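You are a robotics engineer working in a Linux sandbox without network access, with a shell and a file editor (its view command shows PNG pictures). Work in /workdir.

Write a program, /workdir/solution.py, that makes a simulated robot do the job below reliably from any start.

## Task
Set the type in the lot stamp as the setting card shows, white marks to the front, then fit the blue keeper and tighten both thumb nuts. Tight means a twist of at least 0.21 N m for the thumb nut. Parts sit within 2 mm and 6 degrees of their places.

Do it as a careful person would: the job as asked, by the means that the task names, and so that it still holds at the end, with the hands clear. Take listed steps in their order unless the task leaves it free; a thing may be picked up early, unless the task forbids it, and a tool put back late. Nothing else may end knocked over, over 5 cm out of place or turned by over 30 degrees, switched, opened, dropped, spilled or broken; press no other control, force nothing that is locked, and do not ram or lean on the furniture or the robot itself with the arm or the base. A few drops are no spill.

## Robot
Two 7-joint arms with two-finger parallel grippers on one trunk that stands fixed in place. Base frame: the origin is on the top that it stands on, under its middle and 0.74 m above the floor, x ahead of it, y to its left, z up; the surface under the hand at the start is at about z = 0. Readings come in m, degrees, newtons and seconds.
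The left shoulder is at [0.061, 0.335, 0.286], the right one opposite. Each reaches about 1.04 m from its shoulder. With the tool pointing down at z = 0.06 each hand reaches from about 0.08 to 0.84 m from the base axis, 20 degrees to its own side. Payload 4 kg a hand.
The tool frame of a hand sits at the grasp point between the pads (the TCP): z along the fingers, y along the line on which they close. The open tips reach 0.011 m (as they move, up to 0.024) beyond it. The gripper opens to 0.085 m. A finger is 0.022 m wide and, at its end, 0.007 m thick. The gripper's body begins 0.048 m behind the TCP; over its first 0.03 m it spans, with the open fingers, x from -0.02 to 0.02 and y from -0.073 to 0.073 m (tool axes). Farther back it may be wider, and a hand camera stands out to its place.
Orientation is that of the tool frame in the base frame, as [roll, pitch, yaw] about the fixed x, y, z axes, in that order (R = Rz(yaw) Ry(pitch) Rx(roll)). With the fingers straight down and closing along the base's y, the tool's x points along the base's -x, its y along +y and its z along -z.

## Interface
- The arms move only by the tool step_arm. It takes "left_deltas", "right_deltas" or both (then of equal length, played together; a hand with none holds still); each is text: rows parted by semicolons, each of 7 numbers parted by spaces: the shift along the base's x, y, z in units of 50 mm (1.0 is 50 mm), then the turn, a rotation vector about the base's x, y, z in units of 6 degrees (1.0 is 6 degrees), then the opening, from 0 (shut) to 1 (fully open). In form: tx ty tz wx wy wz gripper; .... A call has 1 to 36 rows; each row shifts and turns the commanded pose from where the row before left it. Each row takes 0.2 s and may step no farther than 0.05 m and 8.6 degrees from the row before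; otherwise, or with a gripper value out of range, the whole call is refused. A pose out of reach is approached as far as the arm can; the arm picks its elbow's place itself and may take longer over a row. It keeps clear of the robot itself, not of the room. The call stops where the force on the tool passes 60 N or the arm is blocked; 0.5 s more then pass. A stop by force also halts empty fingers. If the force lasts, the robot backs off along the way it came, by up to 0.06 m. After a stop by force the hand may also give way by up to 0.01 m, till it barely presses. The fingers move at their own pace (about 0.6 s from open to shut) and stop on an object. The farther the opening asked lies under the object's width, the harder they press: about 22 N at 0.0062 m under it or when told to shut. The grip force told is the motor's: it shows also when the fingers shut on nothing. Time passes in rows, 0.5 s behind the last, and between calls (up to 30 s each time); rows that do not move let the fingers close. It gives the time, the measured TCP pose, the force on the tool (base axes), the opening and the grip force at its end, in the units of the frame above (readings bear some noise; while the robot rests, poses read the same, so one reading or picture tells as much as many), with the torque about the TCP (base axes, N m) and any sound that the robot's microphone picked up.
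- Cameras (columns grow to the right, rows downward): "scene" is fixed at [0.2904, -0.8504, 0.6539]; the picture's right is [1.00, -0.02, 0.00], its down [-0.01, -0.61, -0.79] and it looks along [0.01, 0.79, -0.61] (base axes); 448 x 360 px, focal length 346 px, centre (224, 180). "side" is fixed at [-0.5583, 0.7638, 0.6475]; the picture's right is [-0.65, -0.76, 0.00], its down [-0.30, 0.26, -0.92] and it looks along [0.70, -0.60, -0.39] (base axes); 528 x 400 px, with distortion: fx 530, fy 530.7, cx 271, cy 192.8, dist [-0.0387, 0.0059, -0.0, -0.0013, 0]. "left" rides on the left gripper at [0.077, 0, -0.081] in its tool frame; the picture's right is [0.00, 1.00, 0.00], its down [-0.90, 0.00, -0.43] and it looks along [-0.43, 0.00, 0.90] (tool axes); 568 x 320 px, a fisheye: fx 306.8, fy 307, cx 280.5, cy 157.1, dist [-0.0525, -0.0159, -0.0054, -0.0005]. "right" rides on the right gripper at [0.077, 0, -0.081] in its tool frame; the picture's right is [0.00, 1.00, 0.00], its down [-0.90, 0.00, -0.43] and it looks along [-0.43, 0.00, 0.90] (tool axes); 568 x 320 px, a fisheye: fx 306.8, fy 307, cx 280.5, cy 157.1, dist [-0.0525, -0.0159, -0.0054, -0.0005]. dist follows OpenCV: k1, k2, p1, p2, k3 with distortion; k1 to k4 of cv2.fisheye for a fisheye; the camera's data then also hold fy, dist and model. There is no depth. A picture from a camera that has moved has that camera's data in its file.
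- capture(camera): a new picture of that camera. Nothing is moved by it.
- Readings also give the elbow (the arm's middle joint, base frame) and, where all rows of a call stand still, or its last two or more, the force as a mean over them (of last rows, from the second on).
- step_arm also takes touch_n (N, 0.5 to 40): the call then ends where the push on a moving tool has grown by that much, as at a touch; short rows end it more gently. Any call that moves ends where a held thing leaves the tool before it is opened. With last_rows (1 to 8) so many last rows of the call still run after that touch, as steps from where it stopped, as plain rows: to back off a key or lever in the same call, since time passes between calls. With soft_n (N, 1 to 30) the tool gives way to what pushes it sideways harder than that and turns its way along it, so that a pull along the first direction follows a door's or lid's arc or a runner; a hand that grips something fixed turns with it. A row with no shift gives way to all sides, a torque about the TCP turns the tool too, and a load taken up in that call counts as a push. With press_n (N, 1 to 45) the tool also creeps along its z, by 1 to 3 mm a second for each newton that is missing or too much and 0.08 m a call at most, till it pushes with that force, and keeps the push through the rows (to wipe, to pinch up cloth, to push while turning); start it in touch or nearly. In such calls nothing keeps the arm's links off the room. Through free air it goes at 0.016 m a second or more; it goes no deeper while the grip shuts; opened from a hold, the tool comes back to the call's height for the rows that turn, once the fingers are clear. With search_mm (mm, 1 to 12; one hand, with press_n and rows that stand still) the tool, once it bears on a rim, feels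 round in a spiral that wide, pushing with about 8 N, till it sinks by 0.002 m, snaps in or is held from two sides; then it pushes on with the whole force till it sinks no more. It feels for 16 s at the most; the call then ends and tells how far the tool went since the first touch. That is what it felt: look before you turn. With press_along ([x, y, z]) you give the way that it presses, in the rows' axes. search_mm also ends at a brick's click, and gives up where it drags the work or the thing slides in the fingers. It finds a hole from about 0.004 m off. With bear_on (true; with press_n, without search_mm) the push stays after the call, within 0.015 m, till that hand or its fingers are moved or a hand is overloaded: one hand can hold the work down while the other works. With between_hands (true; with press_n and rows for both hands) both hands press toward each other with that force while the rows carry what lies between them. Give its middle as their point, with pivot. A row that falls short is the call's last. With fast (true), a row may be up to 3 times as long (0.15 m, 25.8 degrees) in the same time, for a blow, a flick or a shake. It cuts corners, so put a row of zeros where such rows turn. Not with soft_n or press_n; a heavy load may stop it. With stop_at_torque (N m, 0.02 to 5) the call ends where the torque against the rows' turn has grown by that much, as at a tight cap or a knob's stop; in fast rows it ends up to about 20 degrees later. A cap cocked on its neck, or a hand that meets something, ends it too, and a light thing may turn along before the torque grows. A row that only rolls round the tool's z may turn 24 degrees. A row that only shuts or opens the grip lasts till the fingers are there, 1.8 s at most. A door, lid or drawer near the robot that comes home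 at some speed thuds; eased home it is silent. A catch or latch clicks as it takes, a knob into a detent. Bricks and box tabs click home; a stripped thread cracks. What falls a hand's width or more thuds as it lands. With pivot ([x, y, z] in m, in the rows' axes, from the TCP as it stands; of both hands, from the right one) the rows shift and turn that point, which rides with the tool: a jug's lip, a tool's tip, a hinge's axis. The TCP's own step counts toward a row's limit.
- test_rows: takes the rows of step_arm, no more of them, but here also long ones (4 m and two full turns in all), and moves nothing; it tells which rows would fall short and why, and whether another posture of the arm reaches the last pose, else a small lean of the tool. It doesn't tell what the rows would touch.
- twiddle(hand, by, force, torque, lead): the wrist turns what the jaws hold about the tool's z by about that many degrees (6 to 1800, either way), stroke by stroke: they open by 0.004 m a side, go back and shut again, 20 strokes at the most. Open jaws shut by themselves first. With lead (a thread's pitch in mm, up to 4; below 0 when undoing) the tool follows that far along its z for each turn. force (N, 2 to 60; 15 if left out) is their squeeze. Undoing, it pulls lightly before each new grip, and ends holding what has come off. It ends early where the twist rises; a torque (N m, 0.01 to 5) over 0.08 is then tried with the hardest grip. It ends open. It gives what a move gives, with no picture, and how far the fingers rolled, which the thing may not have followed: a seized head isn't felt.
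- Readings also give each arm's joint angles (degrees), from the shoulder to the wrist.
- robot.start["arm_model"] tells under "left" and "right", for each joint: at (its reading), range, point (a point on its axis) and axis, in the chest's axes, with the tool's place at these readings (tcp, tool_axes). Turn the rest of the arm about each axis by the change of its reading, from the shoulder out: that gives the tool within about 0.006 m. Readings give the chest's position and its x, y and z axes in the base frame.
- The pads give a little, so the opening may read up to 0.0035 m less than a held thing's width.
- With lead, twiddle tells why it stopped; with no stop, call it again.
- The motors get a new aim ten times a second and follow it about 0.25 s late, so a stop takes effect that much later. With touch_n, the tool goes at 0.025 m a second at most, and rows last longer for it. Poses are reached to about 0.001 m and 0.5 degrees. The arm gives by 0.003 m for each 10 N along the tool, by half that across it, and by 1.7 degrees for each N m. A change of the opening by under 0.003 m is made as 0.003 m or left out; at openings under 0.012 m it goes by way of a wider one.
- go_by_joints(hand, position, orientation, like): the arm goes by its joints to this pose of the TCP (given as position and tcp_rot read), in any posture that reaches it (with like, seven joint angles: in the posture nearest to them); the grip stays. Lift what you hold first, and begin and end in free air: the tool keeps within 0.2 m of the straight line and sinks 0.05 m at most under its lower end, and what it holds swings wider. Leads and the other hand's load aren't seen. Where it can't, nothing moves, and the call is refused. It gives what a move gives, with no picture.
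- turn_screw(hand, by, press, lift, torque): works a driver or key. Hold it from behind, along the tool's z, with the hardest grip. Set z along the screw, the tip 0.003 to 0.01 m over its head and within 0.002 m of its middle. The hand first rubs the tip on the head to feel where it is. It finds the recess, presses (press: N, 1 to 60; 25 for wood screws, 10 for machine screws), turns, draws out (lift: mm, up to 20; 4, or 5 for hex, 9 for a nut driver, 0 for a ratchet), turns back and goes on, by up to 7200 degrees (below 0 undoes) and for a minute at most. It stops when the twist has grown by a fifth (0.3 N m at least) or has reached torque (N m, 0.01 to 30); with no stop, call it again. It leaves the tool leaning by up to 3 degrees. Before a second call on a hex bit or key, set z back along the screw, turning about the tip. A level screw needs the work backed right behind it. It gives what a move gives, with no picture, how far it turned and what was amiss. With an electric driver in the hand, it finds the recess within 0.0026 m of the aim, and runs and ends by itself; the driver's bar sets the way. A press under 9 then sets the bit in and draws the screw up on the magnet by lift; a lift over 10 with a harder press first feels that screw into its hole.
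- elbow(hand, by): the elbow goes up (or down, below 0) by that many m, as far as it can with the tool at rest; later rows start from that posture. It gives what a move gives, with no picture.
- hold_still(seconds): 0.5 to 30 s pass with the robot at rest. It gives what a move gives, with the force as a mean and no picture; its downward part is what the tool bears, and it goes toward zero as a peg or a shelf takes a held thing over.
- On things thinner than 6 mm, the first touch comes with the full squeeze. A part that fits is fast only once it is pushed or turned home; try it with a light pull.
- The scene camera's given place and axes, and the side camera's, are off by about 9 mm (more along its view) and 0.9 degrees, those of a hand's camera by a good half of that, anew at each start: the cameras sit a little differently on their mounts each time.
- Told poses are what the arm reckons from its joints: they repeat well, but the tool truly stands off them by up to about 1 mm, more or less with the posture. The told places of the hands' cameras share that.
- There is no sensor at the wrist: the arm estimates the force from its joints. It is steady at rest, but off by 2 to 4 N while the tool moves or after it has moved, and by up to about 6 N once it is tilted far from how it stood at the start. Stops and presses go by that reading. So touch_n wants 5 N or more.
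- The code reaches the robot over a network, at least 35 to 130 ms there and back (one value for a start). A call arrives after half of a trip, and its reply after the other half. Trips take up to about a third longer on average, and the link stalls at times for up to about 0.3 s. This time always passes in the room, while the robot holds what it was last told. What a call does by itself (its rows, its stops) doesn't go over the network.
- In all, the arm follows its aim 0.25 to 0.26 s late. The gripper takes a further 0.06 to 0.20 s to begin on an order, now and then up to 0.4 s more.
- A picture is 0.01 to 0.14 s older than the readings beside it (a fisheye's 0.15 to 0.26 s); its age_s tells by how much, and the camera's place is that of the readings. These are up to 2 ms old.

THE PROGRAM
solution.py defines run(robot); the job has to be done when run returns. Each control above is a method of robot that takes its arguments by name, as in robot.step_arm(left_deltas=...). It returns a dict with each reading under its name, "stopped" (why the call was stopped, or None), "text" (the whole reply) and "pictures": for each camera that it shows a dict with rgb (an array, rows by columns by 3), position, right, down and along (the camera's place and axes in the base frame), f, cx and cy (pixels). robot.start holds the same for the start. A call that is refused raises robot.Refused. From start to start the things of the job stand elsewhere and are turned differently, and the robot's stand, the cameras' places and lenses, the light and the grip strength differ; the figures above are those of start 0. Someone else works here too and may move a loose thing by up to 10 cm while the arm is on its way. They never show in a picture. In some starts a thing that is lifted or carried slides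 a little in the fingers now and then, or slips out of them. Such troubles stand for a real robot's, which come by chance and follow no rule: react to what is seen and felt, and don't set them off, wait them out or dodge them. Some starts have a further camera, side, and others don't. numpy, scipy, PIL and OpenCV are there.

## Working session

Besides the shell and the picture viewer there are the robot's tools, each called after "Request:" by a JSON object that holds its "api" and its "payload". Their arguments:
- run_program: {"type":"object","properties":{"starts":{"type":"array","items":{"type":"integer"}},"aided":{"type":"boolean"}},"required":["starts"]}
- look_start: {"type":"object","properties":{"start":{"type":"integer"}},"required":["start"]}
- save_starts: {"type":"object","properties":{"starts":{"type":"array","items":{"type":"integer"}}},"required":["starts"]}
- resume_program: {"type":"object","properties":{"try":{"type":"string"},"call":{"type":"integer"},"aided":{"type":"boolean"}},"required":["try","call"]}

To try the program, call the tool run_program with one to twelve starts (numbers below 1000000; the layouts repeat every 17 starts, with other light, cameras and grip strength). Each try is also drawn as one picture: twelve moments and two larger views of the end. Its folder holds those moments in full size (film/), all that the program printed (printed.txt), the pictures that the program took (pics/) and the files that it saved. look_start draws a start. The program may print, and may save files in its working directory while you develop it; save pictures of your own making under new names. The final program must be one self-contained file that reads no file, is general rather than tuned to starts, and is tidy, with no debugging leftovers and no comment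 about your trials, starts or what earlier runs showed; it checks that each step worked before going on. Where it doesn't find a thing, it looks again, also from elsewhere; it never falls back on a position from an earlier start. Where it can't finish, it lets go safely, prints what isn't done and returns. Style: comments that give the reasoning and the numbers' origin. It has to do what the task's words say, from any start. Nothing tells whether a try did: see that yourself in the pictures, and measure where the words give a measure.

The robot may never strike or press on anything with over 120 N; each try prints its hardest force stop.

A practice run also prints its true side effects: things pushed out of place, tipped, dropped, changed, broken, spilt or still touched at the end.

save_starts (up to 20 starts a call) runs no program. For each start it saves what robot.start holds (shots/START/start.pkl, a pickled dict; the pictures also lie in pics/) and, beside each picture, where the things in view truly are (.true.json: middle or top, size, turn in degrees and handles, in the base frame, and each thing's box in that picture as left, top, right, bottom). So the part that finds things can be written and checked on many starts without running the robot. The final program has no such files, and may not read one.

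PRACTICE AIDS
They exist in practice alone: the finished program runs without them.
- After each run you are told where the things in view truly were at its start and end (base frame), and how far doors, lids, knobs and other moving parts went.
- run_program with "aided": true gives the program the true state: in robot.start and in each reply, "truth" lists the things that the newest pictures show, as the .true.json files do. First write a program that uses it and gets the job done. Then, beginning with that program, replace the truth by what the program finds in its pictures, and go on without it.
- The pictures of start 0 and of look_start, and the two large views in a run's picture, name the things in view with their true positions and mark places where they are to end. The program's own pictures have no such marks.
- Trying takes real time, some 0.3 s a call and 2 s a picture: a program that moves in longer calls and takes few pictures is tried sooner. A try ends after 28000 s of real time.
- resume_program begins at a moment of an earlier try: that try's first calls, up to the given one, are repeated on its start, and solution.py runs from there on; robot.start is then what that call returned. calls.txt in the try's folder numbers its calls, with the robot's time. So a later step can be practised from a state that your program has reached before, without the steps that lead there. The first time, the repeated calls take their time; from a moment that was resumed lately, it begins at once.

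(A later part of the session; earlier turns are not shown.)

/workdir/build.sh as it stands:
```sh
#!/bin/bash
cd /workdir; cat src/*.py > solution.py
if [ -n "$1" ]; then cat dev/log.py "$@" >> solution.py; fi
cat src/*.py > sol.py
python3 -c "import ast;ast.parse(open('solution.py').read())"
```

```bash
cd /workdir && cat src/70*.py; cat dev/trace.py dev/log.py
```

```text
# --------------------------------------------------------------------------
# Keeping track of the parts
# --------------------------------------------------------------------------

def close_look(room, part, frame):
    """A picture of the place where a part would be at frame; None if there is no taking one."""
    sides = (FRONT, BACK) if part.shape is KEEPER else (RIGHT, FRONT, LEFT, BACK)
    return observe(room, carry(frame, part.shape.middle), 0.2, sides, (0, 15, -15))


def is_at(room, part, frame, view, within, spread=loose(0.003, 0.003, yaw=4)):
    """Whether a view shows the part within so much of a frame; if so, that is noted."""
    last, part.frame = part.frame, frame
    if view and confirm(room, part, view, spread=spread) and apart(part.frame, frame) < within:
        room.note(part, part.frame)
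        return True
    part.frame = last
    return False


def fit_chase(room, frame, view, others=()):
    """The chase's frame by a view, and its support."""
    _, shape, inside = room.chase_looks(frame)
    # Its edges lie close together, so several short searches are safer than a long one.
    fits = [fit(shape, levelled(frame) @ shift(x, y), [view], loose(0.003, 0.003, yaw=1.5),
                (3, 2, 1.5), [*others, *inside])
            for x, y in itertools.product((0, -0.002, 0.002), repeat=2)]
    return max(fits, key=lambda result: result[1])


def locate_chase(room):
    """From a close picture that has both its ends, which is given back; None if it does not
    show. A look from higher up comes in between if the chase has gone far."""
    strays = [thing for thing in room.things if thing.shape in COLOURS and thing not in room.fitted]
    for distance in (0.24, 0.44, 0.27):
        point = carry(room.chase.frame, (0, 0, CHASE_TOP))
        view = observe(room, point, distance, (FRONT, BACK), (-15, 0, 15))
        if view is None:
            continue
        outline, guesses = room.chase_looks(room.chase.frame)[0], chase_guesses(room, [view])
        guesses += [fit(outline, frame, [view], loose(0.01, 0.01, yaw=3), (10, 6))[0]
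                    for frame in guesses]
        frame, support = max((fit_chase(room, guess, view, strays) for guess in guesses),
                             key=lambda result: result[1])
        if support > 0.5:
            room.move_chase(frame)
            if distance < 0.3:
                return view
    return None


def relocate(room, part):
    """Find a part that has been moved or dropped, searching outward from where it last was."""
    room.forget(part)
    room.overview, last, tried = [], pose(part.middle), []
    shapes = (SPACER, NUT) if part.shape in (SPACER, NUT) else (part.shape,)

    def finder(views):
        # Two pictures are needed to tell how high a thing lies.
        leads = sightings(room, views, part.shape) if len(views) > 1 else []
        leads = [(strength - 0.25 * apart(place, last), place) for strength, place in leads
                 if all(apart(place, other) > 0.012 for other in tried)]
        # A new picture costs less than a close look at a faint lead.
        for _, place in sorted(leads, key=lambda lead: -lead[0])[:2]:
            tried.append(place)
            found = study(room, shapes, place)
            if found and found.shape is part.shape:
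                return found
        return None

    x, y, _ = carry(inverse(room.chase.frame), part.middle)
    stations = [(x - 0.05, y - 0.03), (x + 0.05, y + 0.03)]
    stations += sorted(STATIONS, key=lambda station: np.hypot(station[0] - x, station[1] - y))
    room.note(part, search(room, f"the {part.name} again", finder, stations).frame)
    part.tumbled, part.set_aside = part.shape is TYPE, False


# --------------------------------------------------------------------------
# Taking and setting parts
# --------------------------------------------------------------------------

TOUCH = 6.0     # N; the force reading drifts by up to 4 N on the move
HOME = 10.0     # N with which a part is pushed to the end of its way
STUCK = 15.0    # N: a pull that no loose part needs
LEAD = 0.00125  # of the studs' M8 thread
# N m: a nut that has come down; the 0.21 asked for and a margin; what a strong grip can give.
SNUG, PROOF, FIRM = 0.15, 0.24, 0.35

# A part's final frame in the chase's, and the heights at which its underside meets the rim
# of its seat and at which it comes to rest there; a nut has its thread still to go from that.
Seat = collections.namedtuple("Seat", "name frame rim rest")
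SEATS = ([Seat(f"pocket {number}", shift(x, 0, POCKET_FLOOR), CHASE_TOP, POCKET_FLOOR)
          for number, x in enumerate(POCKETS, 1)]
         + [Seat("the keeper", shift(z=BOSS_TOP), STUD_TOP, BOSS_TOP)]
         + [Seat(f"the {side} thumb nut", shift(x, 0, KEEPER_TOP), STUD_TOP, 0.062)
            for side, x in zip(("left", "right"), STUDS)])


def reach_round(move):
    """Bring the open jaws down round the part."""
    arm, part, (grasp, width) = move.arm, move.part, move.grasp
    arm.grip = width + SLACK
    arm.travel(overhead(move.pick), [move.pick])
    if not confirm(arm.room, part, arm.look()):
        raise Trouble(f"the {part.name} is not in its place")
    pick = part.frame @ grasp
    tips = carry(pick, [(x, 0, tip_reach(width)) for x in (-PAD_HALF, PAD_HALF)])
    arm.go([drawn_back(pick, part.shape.span(part.frame)[1] - tips[:, 2].min() + 0.006)])
    if arm.feel([pick], TOUCH, 0.003):
        raise Trouble(f"the fingers met something at the {part.name}")
    # Seen between the fingers, the part's place is free of the arm's own error.
    view = arm.look()
    confirm(arm.room, part, view, (3, 2, 1.5))
    part.face = face_of(view, part.frame)


def lift(move):
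    """Grip the part that is between the jaws, and lift it clear."""
    arm, part, (grasp, width) = move.arm, move.part, move.grasp
    offset, spin = difference(inverse(grasp), inverse(arm.tool) @ part.frame)
    arm.set_grip(0.0)
    # The pads' give makes the opening read up to 3.5 mm short.
    if not -0.0035 < arm.opening - width < 0.0018:
        raise Trouble(f"the fingers did not close on the {part.name}")
    # The jaws centre the part and square it to themselves; the rest stays as it was.
    arm.load, arm.hold = part, advance(inverse(grasp), offset * (1, 0, 1), spin * (0, 1, 0))
    arm.load_width, arm.load_origin = arm.opening, part.frame
    arm.room.forget(part)
    if arm.feel([drawn_back(arm.aim, 0.015)], STUCK, 0.004):
        raise Trouble(f"the {part.name} does not come free")
    check_grip(arm)
    arm.go([overhead(arm.aim)], stride=0.015)
    check_grip(arm)


def check_grip(arm):
    # The nut's knurl alone makes a difference of 1.2 mm.
    if abs(arm.opening - arm.load_width) > 0.0015:
        raise Trouble(f"the {arm.load.name} has slipped")


def sight_load(arm, view):
    """Measure where the held part sits in the fingers."""
    room, part = arm.room, arm.load
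    check_grip(arm)
    expected, others = view.tool @ arm.hold, [room.chase, *room.fitted]
    if part.shape is TYPE:
        # Between dark pads and over its own shadow, its edges are too faint to go by.
        frame, score = follow_face(part.face, expected, view)
    else:
        pads = view.tool @ shift(z=tip_reach(arm.opening) - 0.005)
        frame, support = fit(part.shape, expected, [view], loose(0.001, 0.0005, 0, 0, 0.5, 0.5),
                             (3, 2, 1.5), others, pads)
        # As with type, what looks like a marked shift along the pads may be a slide downward.
        if apart(frame, expected) > 0.001 or support < 0.6:
            slid, merit = max((fit(part.shape, shift(z=-slide) @ expected, [view],
                                   loose(0.0001, 0.0005, 0.002, 0, 1, 0.5), (3, 2, 1.5), others,
                                   pads) for slide in np.arange(0, 0.011, 0.002)),
                              key=lambda result: result[1])
            if merit > support - 0.05 and slid[2, 3] < expected[2, 3] - 0.001:
                frame = slid
        score = likeness(part, frame, [view], others)
    if score < 0.5 or lean(frame) > 6:
        raise Trouble(f"the {part.name} has shifted in the fingers")
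    arm.hold = inverse(view.tool) @ frame


def sight_seat(arm, view, seat):
    """Measure the chase in the picture that shows the held part too: that takes out the arm's
    own error. Under the keeper too little of it shows, and a nut has only its stud to go by."""
    room, part = arm.room, arm.load
    if part.shape is NUT:
        offset = find_stud(view, room.chase.frame @ levelled(seat.frame))
        frame = None if offset is None else pose(offset) @ room.chase.frame
    elif part.shape is KEEPER:
        frame = room.chase.frame
    else:
        held = Thing(part.shape, view.tool @ arm.hold)
        frame, support = fit_chase(room, room.chase.frame, view, [held])
        frame = frame if support > 0.4 else None
    if frame is None:
        raise Trouble("the chase is not in its place")
    room.move_chase(frame)


def wiggle(arm, radius):
    """Press lightly while going out to a small circle, twice round it and back in."""
    count = np.arange(25)
    size = np.minimum(1, np.minimum(count / 8, (24 - count) / 3))
    angle = count * np.pi / 4
    # The hand also turns to and fro, by what moves the keeper's holes half that far.
    path = np.column_stack([np.cos(angle), np.sin(angle), np.zeros((25, 3)),
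                            np.sin(0.6 * angle) / (2 * STUDS[1])]) * radius * size[:, None]
    arm.play([*np.diff(path, axis=0), *np.zeros((4, 6))], press_n=8, press_along=[0, 0, -1])


def insert(move, seat):
    """Bring the held part down into its seat."""
    arm, part, room = move.arm, move.part, move.arm.room
    final = inverse(room.chase.frame) @ move.goal

    def target(level):
        return room.chase.frame @ at_height(final, level) @ inverse(arm.hold)

    def is_in():
        check_grip(arm)
        return (arm.tool @ arm.hold)[2, 3] - room.chase.frame[2, 3] < (seat.rim + seat.rest) / 2

    arm.travel(overhead(move.place), [move.place])
    view = arm.look()
    sight_load(arm, view)
    sight_seat(arm, view, seat)
    for radius in (0.0014, 0.0028):
        arm.go([target(seat.rim + 0.004)], stride=0.01)
        view = arm.look()
        sight_load(arm, view)
        if part.shape is not NUT:    # which now hides its stud
            sight_seat(arm, view, seat)
        arm.feel([target(seat.rim + 0.002), target(seat.rest - 0.005)], HOME)
        if is_in():
            return
        wiggle(arm, radius)
        if is_in():
            arm.feel([shift(z=-0.012) @ arm.tool], HOME)
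            return
    raise Trouble(f"the {part.name} does not go into its place")


def let_go(arm, frame):
    arm.room.note(arm.load, frame)
    arm.load = None


def release(arm, frame):
    """Open the jaws and draw them up off the part, which should then rest at frame."""
    let_go(arm, frame)
    arm.set_grip(min(arm.load_width + SLACK + 0.002, FULL_OPENING))
    arm.go([drawn_back(arm.aim, 0.03)], stride=0.008)


def put_down(arm, goal):
    """Put the held part on the bench. It may hang lower in the fingers than is known, by up
    to the 25 mm that the pads cover, so it is carried that much higher and lowered by feel."""
    place = goal @ inverse(arm.hold)
    arm.go([drawn_back(arm.aim, max(LOW + 0.025 - arm.aim[2, 3], 0))], stride=0.015)
    arm.travel(drawn_back(overhead(place), 0.025), [place])
    arm.go([drawn_back(place, 0.025)], stride=0.015)
    arm.feel([drawn_back(place, -0.004)], TOUCH)
    release(arm, goal)


def sight_nut(room, nut, view):
    """Find how far down its stud a nut is; tells whether it is on the stud at all. One view
    cannot tell height from a shift, but turning the nut has centred the jaws on it."""
    others = room.around(nut)
    frame, support = max((fit(NUT, levelled(view.tool, z), [view], loose(0.0005, 0.0005, 0.003),
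                              (3, 2, 1.5), others) for z in KEEPER_TOP + np.arange(-2, 6) * 0.002),
                         key=lambda result: result[1])
    if support < 0.5 or likeness(nut, frame, [view], others) < 0.5:
        return False
    nut.frame = at_height(nut.frame, max(frame[2, 3], room.chase.frame[2, 3] + KEEPER_TOP))
    return True


def twist(arm, nut, degrees, torque):
    """Turn the nut that is between the jaws; tells whether it resisted with that torque."""
    stopped = arm.call("twiddle", by=degrees, lead=1000 * LEAD, torque=torque)["stopped"]
    arm.grip = arm.opening
    if stopped and "torque" not in stopped:
        raise Trouble(f"the nut could not be turned: {stopped}")
    if not sight_nut(arm.room, nut, arm.look()):
        raise Trouble("the nut is not on its stud")
    # The hand follows the lead even if the pads slip, so it is brought back to the nut's height.
    grip_level = (nut.frame @ setting_grasps(NUT)[0].tool)[2, 3]
    arm.go([pointing_down(at_height(arm.aim, grip_level)[:3, 3], arm.aim)], stride=0.003)
    return bool(stopped)


def tighten(arm, nut):
    """Run the nut that is between the jaws down its stud, and make it tight."""
    def to_go():
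        return nut.frame[2, 3] - arm.room.chase.frame[2, 3] - KEEPER_TOP

    # A call has time for about 900 degrees.
    if not any(twist(arm, nut, min(360 * to_go() / LEAD + 240, 900), SNUG) for _ in range(8)):
        raise Trouble("the nut does not come down")
    if to_go() > 0.0025:
        raise Trouble("the nut binds before it is down")
    # The torque's reading chatters, so it must stop the turn twice. A weak grip slips on the
    # knurl before that, yet each stroke adds a little; then a lesser torque is the proof.
    firm = 0
    for _ in range(6):
        firm += twist(arm, nut, 60, FIRM)
        if firm == 2:
            break
    if not firm and not any(twist(arm, nut, 60, PROOF) for _ in range(3)):
        raise Trouble("the nut does not get tight")
    arm.go([drawn_back(arm.aim, 0.03)], stride=0.008)


def free_hand(arm):
    """Put down whatever the hand still holds, and get clear of the bench."""
    room, part = arm.room, arm.load
    if part is not None:
        part.frame = arm.tool @ arm.hold
        # Jaws that have lost their hold take a moment to shut.
        arm.load = None
        arm.set_grip(0.0)
        arm.load = part if arm.opening > 0.006 else None
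    if arm.load is None:
        if arm.grip == 0:
            arm.set_grip(min(arm.opening + SLACK, FULL_OPENING))
    elif norm((part.frame - arm.load_origin)[:3, 3]) < 0.02:
        # It has barely left its place, and goes back there.
        arm.feel([drawn_back(arm.aim, -0.02)], TOUCH)
        release(arm, arm.load_origin)
    else:
        arm.go([overhead(arm.aim, 0)], stride=0.01, strict=False)
        part.frame = arm.tool @ arm.hold
        grasp = Grasp(inverse(arm.hold), arm.opening)
        # An upright part is stood on the bench; any other gets back the attitude that it had.
        stance = on_bench(part.shape, np.eye(4) if lean(part.frame) < 10 else arm.load_origin)
        move = cheapest([Move(arm, part, grasp, spot @ stance, rank / 20)
                         for rank, spot in enumerate(free_spots(room, part))], held=True)
        if move is None:
            raise Trouble(f"there is no place to put the {part.name} down")
        put_down(arm, move.goal)
    arm.go([overhead(arm.aim, 0)], stride=0.01, strict=False)


# --------------------------------------------------------------------------
# The job
# --------------------------------------------------------------------------

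def next_move(room, part, seat):
    """The best move towards its seat for a part, and whether it leads straight there."""
    direct = direct_move(room, part, room.chase.frame @ seat.frame)
    move = direct or detour(room, part)
    if move is None:
        raise Trouble(f"there is no way to take the {part.name}")
    return move, direct is not None


def advance_part(room, part, seat):
    """Make one move with a part; tells whether it is then fitted."""
    if part.shape is KEEPER:
        locate_chase(room)
    if part.tumbled and lean(part.frame) < 10:
        views = []
        find_front(room, part, views)
        if views and resemblance(part.glyph, part.frame, views) < 0.5:
            relocate(room, part)
    move, direct = next_move(room, part, seat)
    arm, on_stud = move.arm, direct and part.shape is NUT and apart(part.frame, move.goal) < 0.006
    # Should this grasp fail, the next try is made with another.
    arm.dead_ends.append(move.pick)
    reach_round(move)
    arm.dead_ends.pop()
    if on_stud:
        tighten(arm, part)
        return True
    lift(move)
    if not direct:
        put_down(arm, move.goal)
        part.set_aside = True
        return False
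    insert(move, seat)
    if part.shape is NUT:
        let_go(arm, room.chase.frame @ at_height(seat.frame, seat.rest))
        tighten(arm, part)
        return True
    release(arm, room.chase.frame @ seat.frame)
    if not confirm(room, part, arm.look(), (3, 2, 1.5), loose(0.0005, 0.0005, yaw=0.5)):
        raise Trouble(f"the {part.name} is not in its seat")
    return True


def is_seated(room, part, seat):
    """Whether a new picture shows the part in its seat, or a nut anywhere on its thread."""
    view = close_look(room, part, room.chase.frame @ seat.frame)
    if view is None:
        return False
    # From one posture of the arm to another, things seem to shift by up to 3 mm. So the chase
    # is measured in the same picture, unless the keeper may be hiding it.
    if part.shape is KEEPER:
        return is_at(room, part, room.chase.frame @ seat.frame, view, 0.005)
    frame, support = fit_chase(room, room.chase.frame, view,
                               [Thing(part.shape, room.chase.frame @ seat.frame)])
    room.move_chase(frame if support > 0.4 else room.chase.frame)
    heights, rise = ((0.002, 0.006), 0.004) if part.shape is NUT else ((0,), 0)
    return any(is_at(room, part, shift(z=z) @ room.chase.frame @ seat.frame, view, 0.002,
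                     loose(0.0007, 0.0007, rise, yaw=1)) for z in heights)


def recover(room, part, seat, origin):
    """After a failure: free the hand and find the part; tells whether it is then fitted."""
    for _ in range(2):
        # A part that has slipped once may well fall while it is being put down.
        try:
            free_hand(room.worker)
            break
        except Trouble as trouble:
            print(f"While freeing the hand: {trouble}.")
    else:
        raise Trouble("the hand cannot be freed")
    locate_chase(room)
    if apart(part.frame, room.chase.frame @ seat.frame) < 0.03 and is_seated(room, part, seat):
        return part.shape is not NUT    # which has still to be tightened
    last = part.frame if part in room.things else origin
    if apart(part.frame, last) > 0.03 or not is_at(room, part, last,
                                                   close_look(room, part, last), 0.01):
        relocate(room, part)
    return False


def install(room, part, seat):
    """Get a part into its seat, by way of the bench if it needs a new grasp."""
    for arm in room.arms:
        arm.dead_ends = []
    for _ in range(12):
        origin = part.frame
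        try:
            fitted = advance_part(room, part, seat)
        except Trouble as trouble:
            print(f"Trying again for {seat.name}: {trouble}.")
            fitted = recover(room, part, seat, origin)
        if fitted:
            room.fitted[part] = seat.frame
            room.move_chase(room.chase.frame)
            return
    raise Trouble(f"the {part.name} could not be fitted")


def check_row(room):
    """Every piece must show its sign, and its white mark must be to the front."""
    def is_right(part):
        return likeness(part, part.frame, views, [room.chase]) > 0.4 and (
            part.shape is SPACER or marking(part.frame, views, [room.chase]) > 0)

    views = [locate_chase(room)]
    if views[0] is None:
        raise Trouble("cannot find the chase again")
    for part, seat in zip(room.fitted, SEATS):
        if not is_right(part):
            views += filter(None, [observe(room, part.middle, 0.17, (FRONT,), (-25, -12, 0))])
            if not is_right(part):
                raise Trouble(f"{seat.name} does not show what the card asks for")


def run(robot):
    room = Room(robot)
    try:
        for part, seat in zip(survey(room), SEATS):
            if part.shape is KEEPER:
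                check_row(room)
            install(room, part, seat)
        print("The stamp is set, the keeper is on and both nuts are tight.")
    except Trouble as trouble:
        left = ", ".join(seat.name for seat in SEATS[len(room.fitted):])
        print(f"Stopped, because {trouble}. Not done: {left}.")
    for arm in room.arms:
        try:
            free_hand(arm)
            arm.go([at_height(arm.aim, max(arm.aim[2, 3], 0.18))], strict=False)
        except Trouble as trouble:
            print(f"The {arm.name} hand is not clear: {trouble}.")

import time as _time
_R=[None]
def _t(): return '%6.1f #%d'%(_R[0].readings['time'],_R[0].robot.n)
def _c(F):
    F=inverse(_R[0].chase.frame)@F; return '(%.1f %.1f %.1f|%.1f %.1f)'%(*(F[:3,3]*1000),heading(F),lean(F))
def _six(F): return '(%.1f %.1f %.1f|%.1f %.1f %.1f)'%(*(F[:3,3]*1000),*np.degrees(difference(np.eye(4),F)[1]))
def _nm(s): return [k for k,v in globals().items() if v is s and k.isupper()][0]
_F=open('trace.txt','w')
def _p(*a): print(*a,file=_F,flush=True)
_print=print
def print(*a,**k):
    _print(*a,**k)
    if 'file' not in k and _R[0]: _p(_t(),'>>>',*a)
def _wrap(name,show,owner=None):
    f=getattr(owner,name) if owner else globals()[name]
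    def g(*a,**k):
        try: r=f(*a,**k)
        except Trouble as e: _p(_t(),name,'TROUBLE',e); raise
        s=show(r,*a,**k)
        if s is not None: _p(_t(),name,s)
        return r
    if owner: setattr(owner,name,g)
    else: globals()[name]=g
_L={}
def _keep(key,i=None):
    def show(r,*a,**k): _L.setdefault(key,[]).append(r if i is None else r[i]); del _L[key][:-4]
    return show
def _last(key): v=_L.pop(key,[]); return key+' '+' '.join('%.2f'%x for x in v)
_wrap('fit',_keep('sup',1)); _wrap('likeness',_keep('like'))
_wrap('find_chase',lambda r,room:(room.chase.frame[:2,3].round(3),round(heading(room.chase.frame))))
_wrap('calibrate',lambda r,arm,c,v,*o:'%s n=%d sup %.2f %s'%(arm.name,len(v),r[1],(arm.mount_error[:3,3]*1000).round(1)))
_wrap('recognise',lambda r,sh,p,v,*a:(_L.clear(),'%s n=%d cov %.2f sup %.2f %s'%(_nm(r[0].shape),len(v),r[1],r[2],_c(r[0].frame)) if r[0] else 'None')[1])
_wrap('sightings',lambda r,room,v,sh:'n=%d '%len(v)+' '.join('%.2f(%.0f %.0f %.0f)'%(s,*(inverse(room.chase.frame)@p)[:3,3]*1000) for s,p in r[:5]) if room.fitted or len(v)!=4 or not any(t.shape in(SPACER,NUT) for t in room.things) else None)
_wrap('find_stud',lambda r,v,top:'None' if r is None else (r@top[:3,:3]*1000).round(1))
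_wrap('look_down',lambda r,room,p,*a:carry(inverse(room.chase.frame),p).round(2))
_wrap('find_keeper',lambda r,*a:_c(r))
_wrap('confirm',lambda r,room,p,*a,**k:'%s %s %s %s'%(r,_c(p.frame),_last('sup'),_last('like')))
_wrap('sight_load',lambda r,arm,*a:'%s hold %s %s %s'%(_c(arm.tool@arm.hold),_six(DOWN@arm.hold),_last('sup'),_last('like')))
_wrap('sight_seat',lambda r,arm,*a:'%s chase %s'%(_last('sup'),(*(_R[0].chase.frame[:2,3]*1000).round(1).tolist(),round(float(heading(_R[0].chase.frame)),2))))
_wrap('lift',lambda r,move:'hold %s w %.1f'%(_six(DOWN@move.arm.hold),move.arm.opening*1000))
_wrap('locate_chase',lambda r,room:'%s %s'%(_last('sup'),(*(_R[0].chase.frame[:2,3]*1000).round(1).tolist(),round(float(heading(_R[0].chase.frame)),2))))
_wrap('next_move',lambda r,room,part,seat:'== %s %s %s %d/%d %s'%(seat.name,part.name,r[0].arm.name,round(slant(r[0].pick)),round(slant(r[0].place)),'' if r[1] else 'DETOUR') if _R[0].fitted or seat is SEATS[0] or not r[1] or r[0].arm is not room.worker else None)
_wrap('insert',lambda r,move,seat:'%s F %s'%(_c(move.arm.tool@move.arm.hold),move.arm.reading('force')))
_wrap('wiggle',lambda r,arm,R:'%s %s'%(R,_c(arm.tool@arm.hold)))
for _n in('reach_round','put_down','tighten','free_hand','relocate','install','recover','is_seated'): _wrap(_n,lambda r,*a,_n=_n,**k:None if _n in('reach_round','install') else r or '')
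_wrap('call',lambda r,arm,c,**k:'%s %s %s %s'%(arm.name,c,(k['by'],k['torque'],r.get('fingers rolled'),arm.reading('position')) if c=='twiddle' else '',r['stopped'] or ''),Arm)
_lsa=linear_sum_assignment
def linear_sum_assignment(S,maximize):
    a,b=_lsa(S,maximize=maximize); tot=S[a,b].sum(); m=[]
    for i,j in zip(a,b):
        S2=S.copy(); S2[i,j]=-9; x,y=_lsa(S2,maximize=True); m.append(tot-S2[x,y].sum())
    _p(_t(),'scores',S[a,b].round(2),'margins',np.round(m,2)); return a,b
_Room=Room
def Room(robot):
    _R[0]=_Room(_Log(robot)); return _R[0]
def _seat_name(p):
    x,y=carry(inverse(_R[0].chase.frame),p.frame[:3,3])[:2]
    try: return ('KPR??'[round((x-.216)/.042)] if x>0 else ('12345' if y<-.03 else '7CFGJ')[round((x+.384)/.042)])
    except IndexError: return '?'
_wrap('survey',lambda r,room:''.join('_' if p.shape is SPACER else _seat_name(p)+('' if p.frame[:3,0]@room.chase.frame[:3,0]>0 else '!') for p in r[:12]))
_wrap('find_front',lambda r,room,p,v:'%s %.2f %s'%(_c(p.frame),marking(p.frame,v,room.around(p)),p.tumbled) if room.fitted or p.tumbled or marking(p.frame,v,room.around(p))<.09 or p.frame[:3,0]@room.chase.frame[:3,0]<0 else None)
_wrap('follow_face',_keep('like',1))
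_wrap('sight_nut',lambda r,room,nut,v:'%s %s %s %s'%(r,_c(nut.frame),_last('sup'),_last('like')))
_wrap('check_row',lambda r,room:' '.join(_M))
_M=[]
_wrap('marking',lambda r,f,v,o:_M.append('%.2f'%r) if len(_R[0].fitted)==12 else None)


import pickle as _pickle
REPLAY=None
class _Log:
    def __init__(s, robot):
        s._r=robot; s.start=robot.start; s.Refused=robot.Refused; s.f=open('log.pkl','wb'); s.n=0; s.old=[]
        if REPLAY:
            f=open('/workdir/runs/%s/log.pkl'%REPLAY[0],'rb'); s.start=_pickle.load(f)[2]; n=0
            while n<REPLAY[1]:
                s.old.append(_pickle.load(f)); n+=not isinstance(s.old[-1][2],str)
        s.truth=s.start.get('truth')
        _pickle.dump(('start',{},s.start),s.f)
    def __getattr__(s,name):
        f=getattr(s._r,name)
        def call(**k):
            try:
                if s.old:
                    n,k,r=s.old.pop(0); assert n==name,('replay',s.n,n,name)
                    if isinstance(r,str): raise s.Refused(r)
                else: r=f(**k)
            except s.Refused as e:
                _pickle.dump((name,k,str(e)),s.f); print('   REFUSED',name,e); raise
            s.n+=1; s.truth=r.get('truth',s.truth)
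            _pickle.dump((name,k,r),s.f); s.f.flush(); return r
        return call
```

```bash
cd /workdir && ./build.sh dev/trace.py
```

```text
(no output)
```

Request:
{"api": "run_program", "payload": {"starts": [0,19,28,21]}}

```text
start 0: the program ran to its end; ended at 1383 s after 607 calls; force stops 0; side effects: none; picture: runs/036_start0/film.png
truly, at the start (base frame, m): letter p type middle [0.405, -0.288, 0.027], turned -90.0 degrees; figure seven type middle [0.405, 0.354, 0.027], turned -90.0 degrees; brass spacer middle [0.363, -0.493, 0.017], turned 179.0 degrees; figure two type middle [0.295, 0.312, 0.027], turned -90.0 degrees; figure five type middle [0.295, 0.186, 0.027], turned -90.0 degrees; figure four type middle [0.295, 0.228, 0.027], turned -90.0 degrees; figure three type middle [0.295, 0.27, 0.027], turned -90.0 degrees; brass spacer middle [0.261, -0.003, 0.017], turned 4.0 degrees; letter g type middle [0.405, 0.228, 0.027], turned -90.0 degrees; letter r type middle [0.405, -0.33, 0.027], turned -90.0 degrees; letter k type middle [0.405, -0.246, 0.027], turned -90.0 degrees; figure one type middle [0.295, 0.354, 0.027], turned -90.0 degrees; keeper plate middle [0.19, -0.144, 0.004], turned 82.0 degrees; thumb nut middle [0.281, -0.24, 0.008], turned -113.0 degrees; thumb nut middle [0.285, -0.316, 0.008], turned -78.0 degrees; letter j type middle [0.405, 0.186, 0.027], turned -90.0 degrees
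truly, at the end (base frame, m): letter p type middle [0.375, -0.124, 0.039], turned -90.0 degrees; figure seven type middle [0.375, -0.107, 0.039], turned -90.0 degrees; brass spacer middle [0.375, -0.089, 0.037], turned 90.0 degrees; figure two type middle [0.375, -0.072, 0.039], turned -89.0 degrees; figure five type middle [0.375, -0.055, 0.039], turned -91.0 degrees; figure four type middle [0.375, -0.038, 0.039], turned -90.0 degrees; figure three type middle [0.375, -0.022, 0.039], turned -90.0 degrees; brass spacer middle [0.375, -0.004, 0.037], turned 91.0 degrees; letter g type middle [0.375, 0.012, 0.039], turned -90.0 degrees; letter r type middle [0.375, 0.03, 0.039], turned -90.0 degrees; letter k type middle [0.375, 0.047, 0.039], turned -91.0 degrees; figure one type middle [0.375, 0.064, 0.039], turned -90.0 degrees; keeper plate middle [0.375, -0.029, 0.05], turned -90.0 degrees; thumb nut middle [0.375, -0.152, 0.062], turned 133.0 degrees; thumb nut middle [0.375, 0.092, 0.062], turned 172.0 degrees; type chase middle [0.375, -0.03, 0.033], turned -90.0 degrees
Trying again for the keeper: the fingers met something at the keeper.
The stamp is set, the keeper is on and both nuts are tight.

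start 19: the program ran to its end; ended at 1166 s after 534 calls; force stops 0; side effects: none; picture: runs/036_start19/film.png
truly, at the start (base frame, m): letter p type middle [0.405, -0.288, 0.027], turned -90.0 degrees; figure seven type middle [0.405, 0.354, 0.027], turned -90.0 degrees; brass spacer middle [0.341, -0.463, 0.017], turned 83.0 degrees; figure two type middle [0.295, 0.312, 0.027], turned -90.0 degrees; figure five type middle [0.295, 0.186, 0.027], turned -90.0 degrees; figure four type middle [0.295, 0.228, 0.027], turned -90.0 degrees; figure three type middle [0.295, 0.27, 0.027], turned -90.0 degrees; brass spacer middle [0.484, -0.338, 0.017], turned 83.0 degrees; letter g type middle [0.405, 0.228, 0.027], turned -90.0 degrees; letter r type middle [0.405, -0.33, 0.027], turned -90.0 degrees; letter k type middle [0.405, -0.246, 0.027], turned -90.0 degrees; figure one type middle [0.295, 0.354, 0.027], turned -90.0 degrees; keeper plate middle [0.166, 0.009, 0.004], turned 84.0 degrees; thumb nut middle [0.278, -0.147, 0.008], turned -53.0 degrees; thumb nut middle [0.329, -0.236, 0.008], turned -44.0 degrees; setting card middle [0.563, 0.087, 0.133], turned -95.0 degrees
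truly, at the end (base frame, m): letter p type middle [0.375, -0.123, 0.039], turned -89.0 degrees; figure seven type middle [0.375, -0.106, 0.039], turned -90.0 degrees; brass spacer middle [0.375, -0.004, 0.037], turned -90.0 degrees; figure two type middle [0.375, -0.072, 0.039], turned -90.0 degrees; figure five type middle [0.375, -0.055, 0.039], turned -90.0 degrees; figure four type middle [0.375, -0.038, 0.039], turned -90.0 degrees; figure three type middle [0.375, -0.021, 0.039], turned -90.0 degrees; brass spacer middle [0.375, -0.089, 0.037], turned -90.0 degrees; letter g type middle [0.375, 0.013, 0.039], turned -90.0 degrees; letter r type middle [0.375, 0.03, 0.039], turned -90.0 degrees; letter k type middle [0.375, 0.047, 0.039], turned -90.0 degrees; figure one type middle [0.375, 0.064, 0.039], turned -90.0 degrees; keeper plate middle [0.375, -0.03, 0.05], turned 90.0 degrees; thumb nut middle [0.375, 0.092, 0.062], turned -171.0 degrees; thumb nut middle [0.375, -0.152, 0.062], turned -162.0 degrees; type chase middle [0.375, -0.03, 0.033], turned -90.0 degrees
The stamp is set, the keeper is on and both nuts are tight.

start 28: the program ran to its end; ended at 1325 s after 606 calls; force stops 0; side effects: none; picture: runs/036_start28/film.png
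truly, at the start (base frame, m): letter p type middle [0.405, -0.388, 0.027], turned -90.0 degrees; figure seven type middle [0.405, 0.254, 0.027], turned -90.0 degrees; brass spacer middle [0.265, -0.254, 0.014], turned -167.0 degrees; figure two type middle [0.295, 0.212, 0.027], turned -90.0 degrees; figure five type middle [0.295, 0.086, 0.027], turned -90.0 degrees; figure four type middle [0.295, 0.128, 0.027], turned -90.0 degrees; figure three type middle [0.295, 0.17, 0.027], turned -90.0 degrees; brass spacer middle [0.455, -0.308, 0.017], turned -28.0 degrees; letter g type middle [0.405, 0.128, 0.027], turned -90.0 degrees; letter r type middle [0.405, -0.43, 0.027], turned -90.0 degrees; letter k type middle [0.405, -0.346, 0.027], turned -90.0 degrees; figure one type middle [0.295, 0.254, 0.027], turned -90.0 degrees; keeper plate middle [0.257, -0.187, 0.004], turned -78.0 degrees; thumb nut middle [0.171, -0.244, 0.008], turned -98.0 degrees; thumb nut middle [0.207, -0.431, 0.008], turned -86.0 degrees; setting card middle [0.589, -0.101, 0.133], turned -92.0 degrees
truly, at the end (base frame, m): letter p type middle [0.375, -0.224, 0.039], turned -90.0 degrees; figure seven type middle [0.375, -0.207, 0.039], turned -90.0 degrees; brass spacer middle [0.375, -0.105, 0.037], turned 90.0 degrees; figure two type middle [0.375, -0.173, 0.039], turned -90.0 degrees; figure five type middle [0.375, -0.155, 0.039], turned -89.0 degrees; figure four type middle [0.375, -0.138, 0.039], turned -89.0 degrees; figure three type middle [0.375, -0.121, 0.039], turned -90.0 degrees; brass spacer middle [0.375, -0.19, 0.037], turned 90.0 degrees; letter g type middle [0.375, -0.088, 0.039], turned -90.0 degrees; letter r type middle [0.375, -0.071, 0.039], turned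 -90.0 degrees; letter k type middle [0.375, -0.054, 0.039], turned -90.0 degrees; figure one type middle [0.375, -0.037, 0.039], turned -91.0 degrees; keeper plate middle [0.375, -0.129, 0.05], turned 90.0 degrees; thumb nut middle [0.375, -0.008, 0.062], turned 150.0 degrees; thumb nut middle [0.375, -0.252, 0.062], turned 168.0 degrees; type chase middle [0.375, -0.13, 0.033], turned -90.0 degrees
The stamp is set, the keeper is on and both nuts are tight.

start 21: the program ran to its end; ended at 1378 s after 599 calls; force stops 0; side effects: none; picture: runs/036_start21/film.png
truly, at the start (base frame, m): letter p type middle [0.355, -0.238, 0.027], turned -90.0 degrees; figure seven type middle [0.355, 0.404, 0.027], turned -90.0 degrees; brass spacer middle [0.204, -0.197, 0.017], turned 75.0 degrees; figure two type middle [0.245, 0.362, 0.027], turned -90.0 degrees; figure five type middle [0.245, 0.236, 0.027], turned -90.0 degrees; figure four type middle [0.245, 0.278, 0.027], turned -90.0 degrees; figure three type middle [0.245, 0.32, 0.027], turned -90.0 degrees; brass spacer middle [0.202, -0.316, 0.017], turned 81.0 degrees; letter g type middle [0.355, 0.278, 0.027], turned -90.0 degrees; letter r type middle [0.355, -0.28, 0.027], turned -90.0 degrees; letter k type middle [0.355, -0.196, 0.027], turned -90.0 degrees; figure one type middle [0.245, 0.404, 0.027], turned -90.0 degrees; keeper plate middle [0.127, -0.087, 0.004], turned 100.0 degrees; thumb nut middle [0.26, -0.137, 0.008], turned -98.0 degrees; thumb nut middle [0.267, -0.26, 0.008], turned 0.0 degrees; letter j type middle [0.355, 0.236, 0.027], turned -90.0 degrees
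truly, at the end (base frame, m): letter p type middle [0.325, -0.073, 0.039], turned -90.0 degrees; figure seven type middle [0.325, -0.056, 0.039], turned -89.0 degrees; brass spacer middle [0.325, -0.04, 0.037], turned -90.0 degrees; figure two type middle [0.325, -0.022, 0.039], turned -90.0 degrees; figure five type middle [0.325, -0.005, 0.039], turned -89.0 degrees; figure four type middle [0.325, 0.011, 0.039], turned -89.0 degrees; figure three type middle [0.325, 0.029, 0.039], turned -89.0 degrees; brass spacer middle [0.325, 0.046, 0.037], turned -90.0 degrees; letter g type middle [0.325, 0.063, 0.039], turned -90.0 degrees; letter r type middle [0.325, 0.079, 0.039], turned -91.0 degrees; letter k type middle [0.325, 0.096, 0.039], turned -90.0 degrees; figure one type middle [0.325, 0.113, 0.039], turned -90.0 degrees; keeper plate middle [0.325, 0.02, 0.05], turned 90.0 degrees; thumb nut middle [0.325, 0.142, 0.062], turned 151.0 degrees; thumb nut middle [0.325, -0.102, 0.062], turned -117.0 degrees; type chase middle [0.325, 0.02, 0.033], turned -90.0 degrees
The stamp is set, the keeper is on and both nuts are tight.
```

```bash
cd /workdir; for r in runs/036*; do echo "== $r"; grep -E "scores|survey|calibrate|>>>|wiggle|TROUBLE|DETOUR|check_row|find_front" $r/trace.txt | cut -c1-220; done; grep -n -B8 -A40 "the keeper keeper" runs/036_start0/trace.txt | cut -c1-200 | head -100
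```

```text
== runs/036_start0
  59.8 #43 calibrate left n=4 sup 0.98 [ 1.8  6.  13.2]
  85.5 #61 calibrate right n=8 sup 0.91 [-2.3 -2.1 -3.2]
 121.0 #91 scores [0.86 0.87 0.89 0.9  0.9  0.9  0.85 0.88 0.88 0.93] margins [0.15 0.12 0.13 0.17 0.18 0.21 0.17 0.18 0.17 0.06]
 203.3 #129 survey 1KRG_3452_7P
 619.8 #419 check_row 0.13 0.10 0.04 0.01 0.14 0.14 0.14 0.14 0.13 0.05
 633.3 #429 reach_round TROUBLE the fingers met something at the keeper
 633.3 #429 >>> Trying again for the keeper: the fingers met something at the keeper.
1379.7 #603 >>> The stamp is set, the keeper is on and both nuts are tight.
== runs/036_start19
  58.4 #43 calibrate left n=4 sup 0.98 [-2.6 -2.4  6.4]
  90.7 #62 calibrate right n=8 sup 0.96 [-2.5 -0.6  6.3]
 133.7 #93 scores [0.87 0.92 0.74 0.92 0.92 0.89 0.89 0.9  0.93 0.91] margins [0.13 0.2  0.01 0.14 0.23 0.23 0.23 0.27 0.27 0.01]
 205.9 #129 survey 1KRG_3452_7P
 356.2 #224 wiggle 0.0014 (-42.2 -0.1 20.2|-0.4 0.3)
 397.4 #249 wiggle 0.0014 (-25.3 0.4 19.8|-0.2 0.1)
 433.4 #274 wiggle 0.0014 (-8.4 0.5 19.8|0.2 0.0)
 634.5 #422 check_row 0.13 0.13 0.13 0.13 0.14 0.14 0.14 0.13 0.13 0.13
1162.8 #530 >>> The stamp is set, the keeper is on and both nuts are tight.
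== runs/036_start21
  63.4 #48 calibrate left n=4 sup 0.97 [1.6 1.8 1.5]
  95.8 #67 calibrate right n=8 sup 0.90 [-0.  -2.7 -5.7]
 167.1 #98 find_front (-384.2 -79.8 8.0|-2.3 0.0) 0.07 False
 188.6 #105 find_front (-342.2 -79.9 8.0|-0.5 0.0) 0.05 False
 192.7 #109 find_front (-299.5 -80.0 8.0|3.7 0.0) 0.08 False
 192.7 #109 find_front (-257.7 -79.3 8.0|0.1 0.0) 0.08 False
 192.7 #109 find_front (-216.1 -79.3 8.0|1.1 0.0) 0.07 False
 202.0 #117 scores [0.83 0.88 0.86 0.91 0.84 0.87 0.79 0.8  0.85 0.9 ] margins [0.08 0.17 0.11 0.14 0.15 0.2  0.11 0.13 0.15 0.05]
 296.7 #157 survey 1KRG_3452_7P
 734.8 #450 check_row 0.13 0.11 0.03 0.01 0.14 0.14 0.14 0.14 0.13 0.07
1374.7 #595 >>> The stamp is set, the keeper is on and both nuts are tight.
== runs/036_start28
  92.3 #52 calibrate left n=4 sup 0.99 [ 1.3 -0.6 -5.2]
 124.3 #71 calibrate right n=8 sup 0.93 [-1.7 -5.8 -1. ]
 168.1 #102 scores [0.88 0.91 0.84 0.93 0.92 0.89 0.88 0.89 0.93 0.93] margins [0.12 0.25 0.1  0.14 0.21 0.2  0.21 0.24 0.26 0.08]
 257.2 #145 survey 1KRG_3452_7P
 399.1 #244 next_move == pocket 5 spacer left 2/60 DETOUR
 623.8 #401 wiggle 0.0014 (59.6 0.1 19.7|-0.0 0.1)
 710.0 #460 check_row 0.13 0.14 0.10 0.12 0.14 0.14 0.14 0.14 0.14 0.13
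1026.3 #537 next_move == the right thumb nut thumb nut left 15/15 DETOUR
1321.6 #602 >>> The stamp is set, the keeper is on and both nuts are tight.
132- 598.2 #406 sight_seat sup 0.96 0.95 0.96 0.95 chase (376.2, -28.8, -89.91)
133- 601.0 #409 sight_load (93.6 -0.1 36.3|0.0 0.4) hold (-4.2 -0.0 -39.0|-0.0 -0.1 -0.0) sup  like 0.98
134- 601.0 #409 sight_seat sup 0.05 0.68 0.09 0.07 chase (375.9, -28.9, -89.86)
135- 604.1 #410 insert (92.8 0.2 19.0|0.1 0.2) F [0.4, 1.0, 2.0]
136- 608.2 #414 confirm True (93.7 0.1 20.0|0.0 0.0) sup 0.64 like 0.87
137- 619.8 #419 locate_chase sup 0.66 0.62 0.60 0.65 (375.7, -28.7, -89.99)
138- 619.8 #419 check_row 0.13 0.10 0.04 0.01 0.14 0.14 0.14 0.14 0.13 0.05
139- 623.5 #423 locate_chase sup 0.66 0.62 0.63 0.62 (375.6, -28.8, -89.99)
140: 623.5 #423 next_move == the keeper keeper right 10/10 
141- 630.0 #427 confirm True (113.3 -184.6 0.0|171.6 0.0) sup 0.90 like 1.00 0.58 0.79 0.99
142- 633.3 #429 reach_round TROUBLE the fingers met something at the keeper
143- 633.3 #429 >>> Trying again for the keeper: the fingers met something at the keeper.
144- 635.9 #430 free_hand 
145- 641.8 #434 locate_chase sup 0.87 0.87 0.87 0.87 (375.9, -28.9, -89.98)
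146- 646.3 #438 confirm False (113.1 -184.9 0.0|171.6 0.0) sup 0.14 like 
147- 650.2 #442 look_down [ 0.06 -0.21  0.  ]
148- 653.5 #446 look_down [ 0.16 -0.15  0.  ]
149- 653.5 #446 sightings n=2 0.68(79 -136 30)
150- 665.1 #454 recognise KEEPER n=2 cov 3.10 sup 0.94 (75.2 -132.6 0.0|169.7 0.0)
151- 665.1 #454 relocate 
152- 665.1 #454 recover 
153- 673.6 #458 locate_chase sup 0.88 0.87 0.87 0.87 (376.0, -29.0, -89.98)
154: 673.6 #458 next_move == the keeper keeper right 0/0 
155- 680.7 #462 confirm True (74.3 -132.6 0.0|169.7 0.0) sup 0.89 like 0.99
156- 685.2 #466 confirm True (74.3 -132.5 0.0|169.7 0.0) sup 0.85 like 1.00
157- 689.8 #469 lift hold (-0.3 -0.0 -23.2|0.0 0.0 -0.0) w 43.9
158- 697.7 #473 sight_load (-0.2 -0.0 102.3|0.1 0.1) hold (-0.3 -0.0 -23.2|0.0 0.0 -0.1) sup 0.81 like 0.99
159- 697.7 #473 sight_seat sup  chase (376.0, -29.0, -89.98)
160- 700.5 #476 sight_load (0.4 0.2 70.4|0.1 0.2) hold (-0.3 -0.1 -23.2|0.0 -0.0 -0.1) sup 0.75 like 0.99
161- 700.5 #476 sight_seat sup  chase (376.0, -29.0, -89.98)
162- 704.4 #477 insert (0.6 -0.6 46.4|0.1 0.2) F [-0.1, 0.5, -3.5]
163- 708.2 #481 confirm True (-0.0 0.1 46.0|0.1 0.0) sup 0.99 like 0.99
164- 708.2 #481 next_move == the left thumb nut thumb nut left 0/0 
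165- 722.5 #487 confirm True (286.3 -91.5 0.0|89.0 0.0) sup 0.86 like 1.00
166- 726.8 #491 confirm True (286.6 -91.8 0.0|89.0 0.0) sup 0.95 like 1.00
167- 731.8 #494 lift hold (0.1 -0.0 -31.3|0.0 0.0 -0.0) w 27.1
168- 738.7 #498 sight_load (-122.2 0.0 93.8|0.3 0.3) hold (-0.3 -0.3 -31.3|0.0 -0.1 -0.0) sup 0.90 like 1.00
169- 738.7 #498 find_stud [-0.  -1.5  0. ]
170- 738.7 #498 sight_seat sup  chase (374.5, -29.0, -89.98)
171- 741.1 #501 sight_load (-122.2 0.1 70.1|-0.2 0.4) hold (-0.3 -0.3 -31.3|0.0 -0.3 0.0) sup 0.98 like 0.99
172- 743.3 #502 insert (-120.8 -0.1 61.7|-0.0 0.4) F [0.9, -0.8, 2.2]
173- 803.5 #503 call left twiddle (900, 0.15, 810.0, [0.374, 0.0917, 0.0906]) 
174- 804.6 #505 sight_nut True (-122.0 0.0 59.6|-0.0 0.0) sup 0.46 0.88 0.79 0.26 like 0.99
175- 877.0 #507 call left twiddle (900, 0.15, 900.0, [0.3739, 0.0918, 0.0893]) 
176- 878.1 #509 sight_nut True (-122.0 0.0 56.5|-0.0 0.0) sup 0.72 0.35 0.30 0.16 like 0.99
177- 930.1 #511 call left twiddle (900, 0.15, 451.0, [0.3742, 0.092, 0.0866]) the twist at the wrist rose to the torque asked for
178- 931.2 #513 sight_nut True (-122.0 0.0 54.0|-0.0 0.0) sup 0.72 0.14 0.18 0.23 like 1.00
179- 939.6 #515 call left twiddle (60, 0.35, 60.0, [0.3744, 0.092, 0.0848]) 
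180- 940.8 #517 sight_nut True (-122.0 0.0 54.0|-0.0 0.0) sup 0.32 0.19 0.21 0.26 like 0.97
181- 956.6 #519 call left twiddle (60, 0.35, 60.0, [0.3745, 0.0918, 0.0853]) 
182- 957.7 #521 sight_nut True (-122.0 0.0 54.1|-0.0 0.0) sup 0.23 0.21 0.12 0.14 like 0.97
183- 972.8 #523 call left twiddle (60, 0.35, 60.0, [0.3756, 0.0919, 0.0856]) 
184- 973.9 #525 sight_nut True (-122.0 0.0 54.0|-0.0 0.0) sup 0.28 0.25 0.25 0.25 like 0.99
185- 989.1 #527 call left twiddle (60, 0.35, 60.0, [0.3752, 0.0917, 0.0842]) 
186- 990.2 #529 sight_nut True (-122.0 0.0 54.0|-0.0 0.0) sup 0.32 0.28 0.23 0.19 like 0.98
187-1005.5 #531 call left twiddle (60, 0.35, 60.0, [0.3753, 0.0919, 0.0851]) 
188-1006.6 #533 sight_nut True (-122.0 0.0 54.0|-0.0 0.0) sup 0.35 0.26 0.21 0.25 like 0.98
189-1029.8 #535 call left twiddle (60, 0.35, 60.0, [0.3752, 0.0925, 0.0858]) 
190-1030.9 #537 sight_nut True (-122.0 0.0 54.0|-0.0 0.0) sup 0.18 0.16 0.14 0.19 like 0.98
191-1042.9 #539 call left twiddle (60, 0.24, 2.0, [0.3748, 0.092, 0.0855]) the twist at the wrist rose to the torque asked for
192-1044.0 #541 sight_nut True (-122.0 0.0 54.0|-0.0 0.0) sup 0.28 0.19 0.19 0.23 like 0.98
193-1046.4 #543 tighten 
194-1046.4 #543 next_move == the right thumb nut thumb nut left 0/0 
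```

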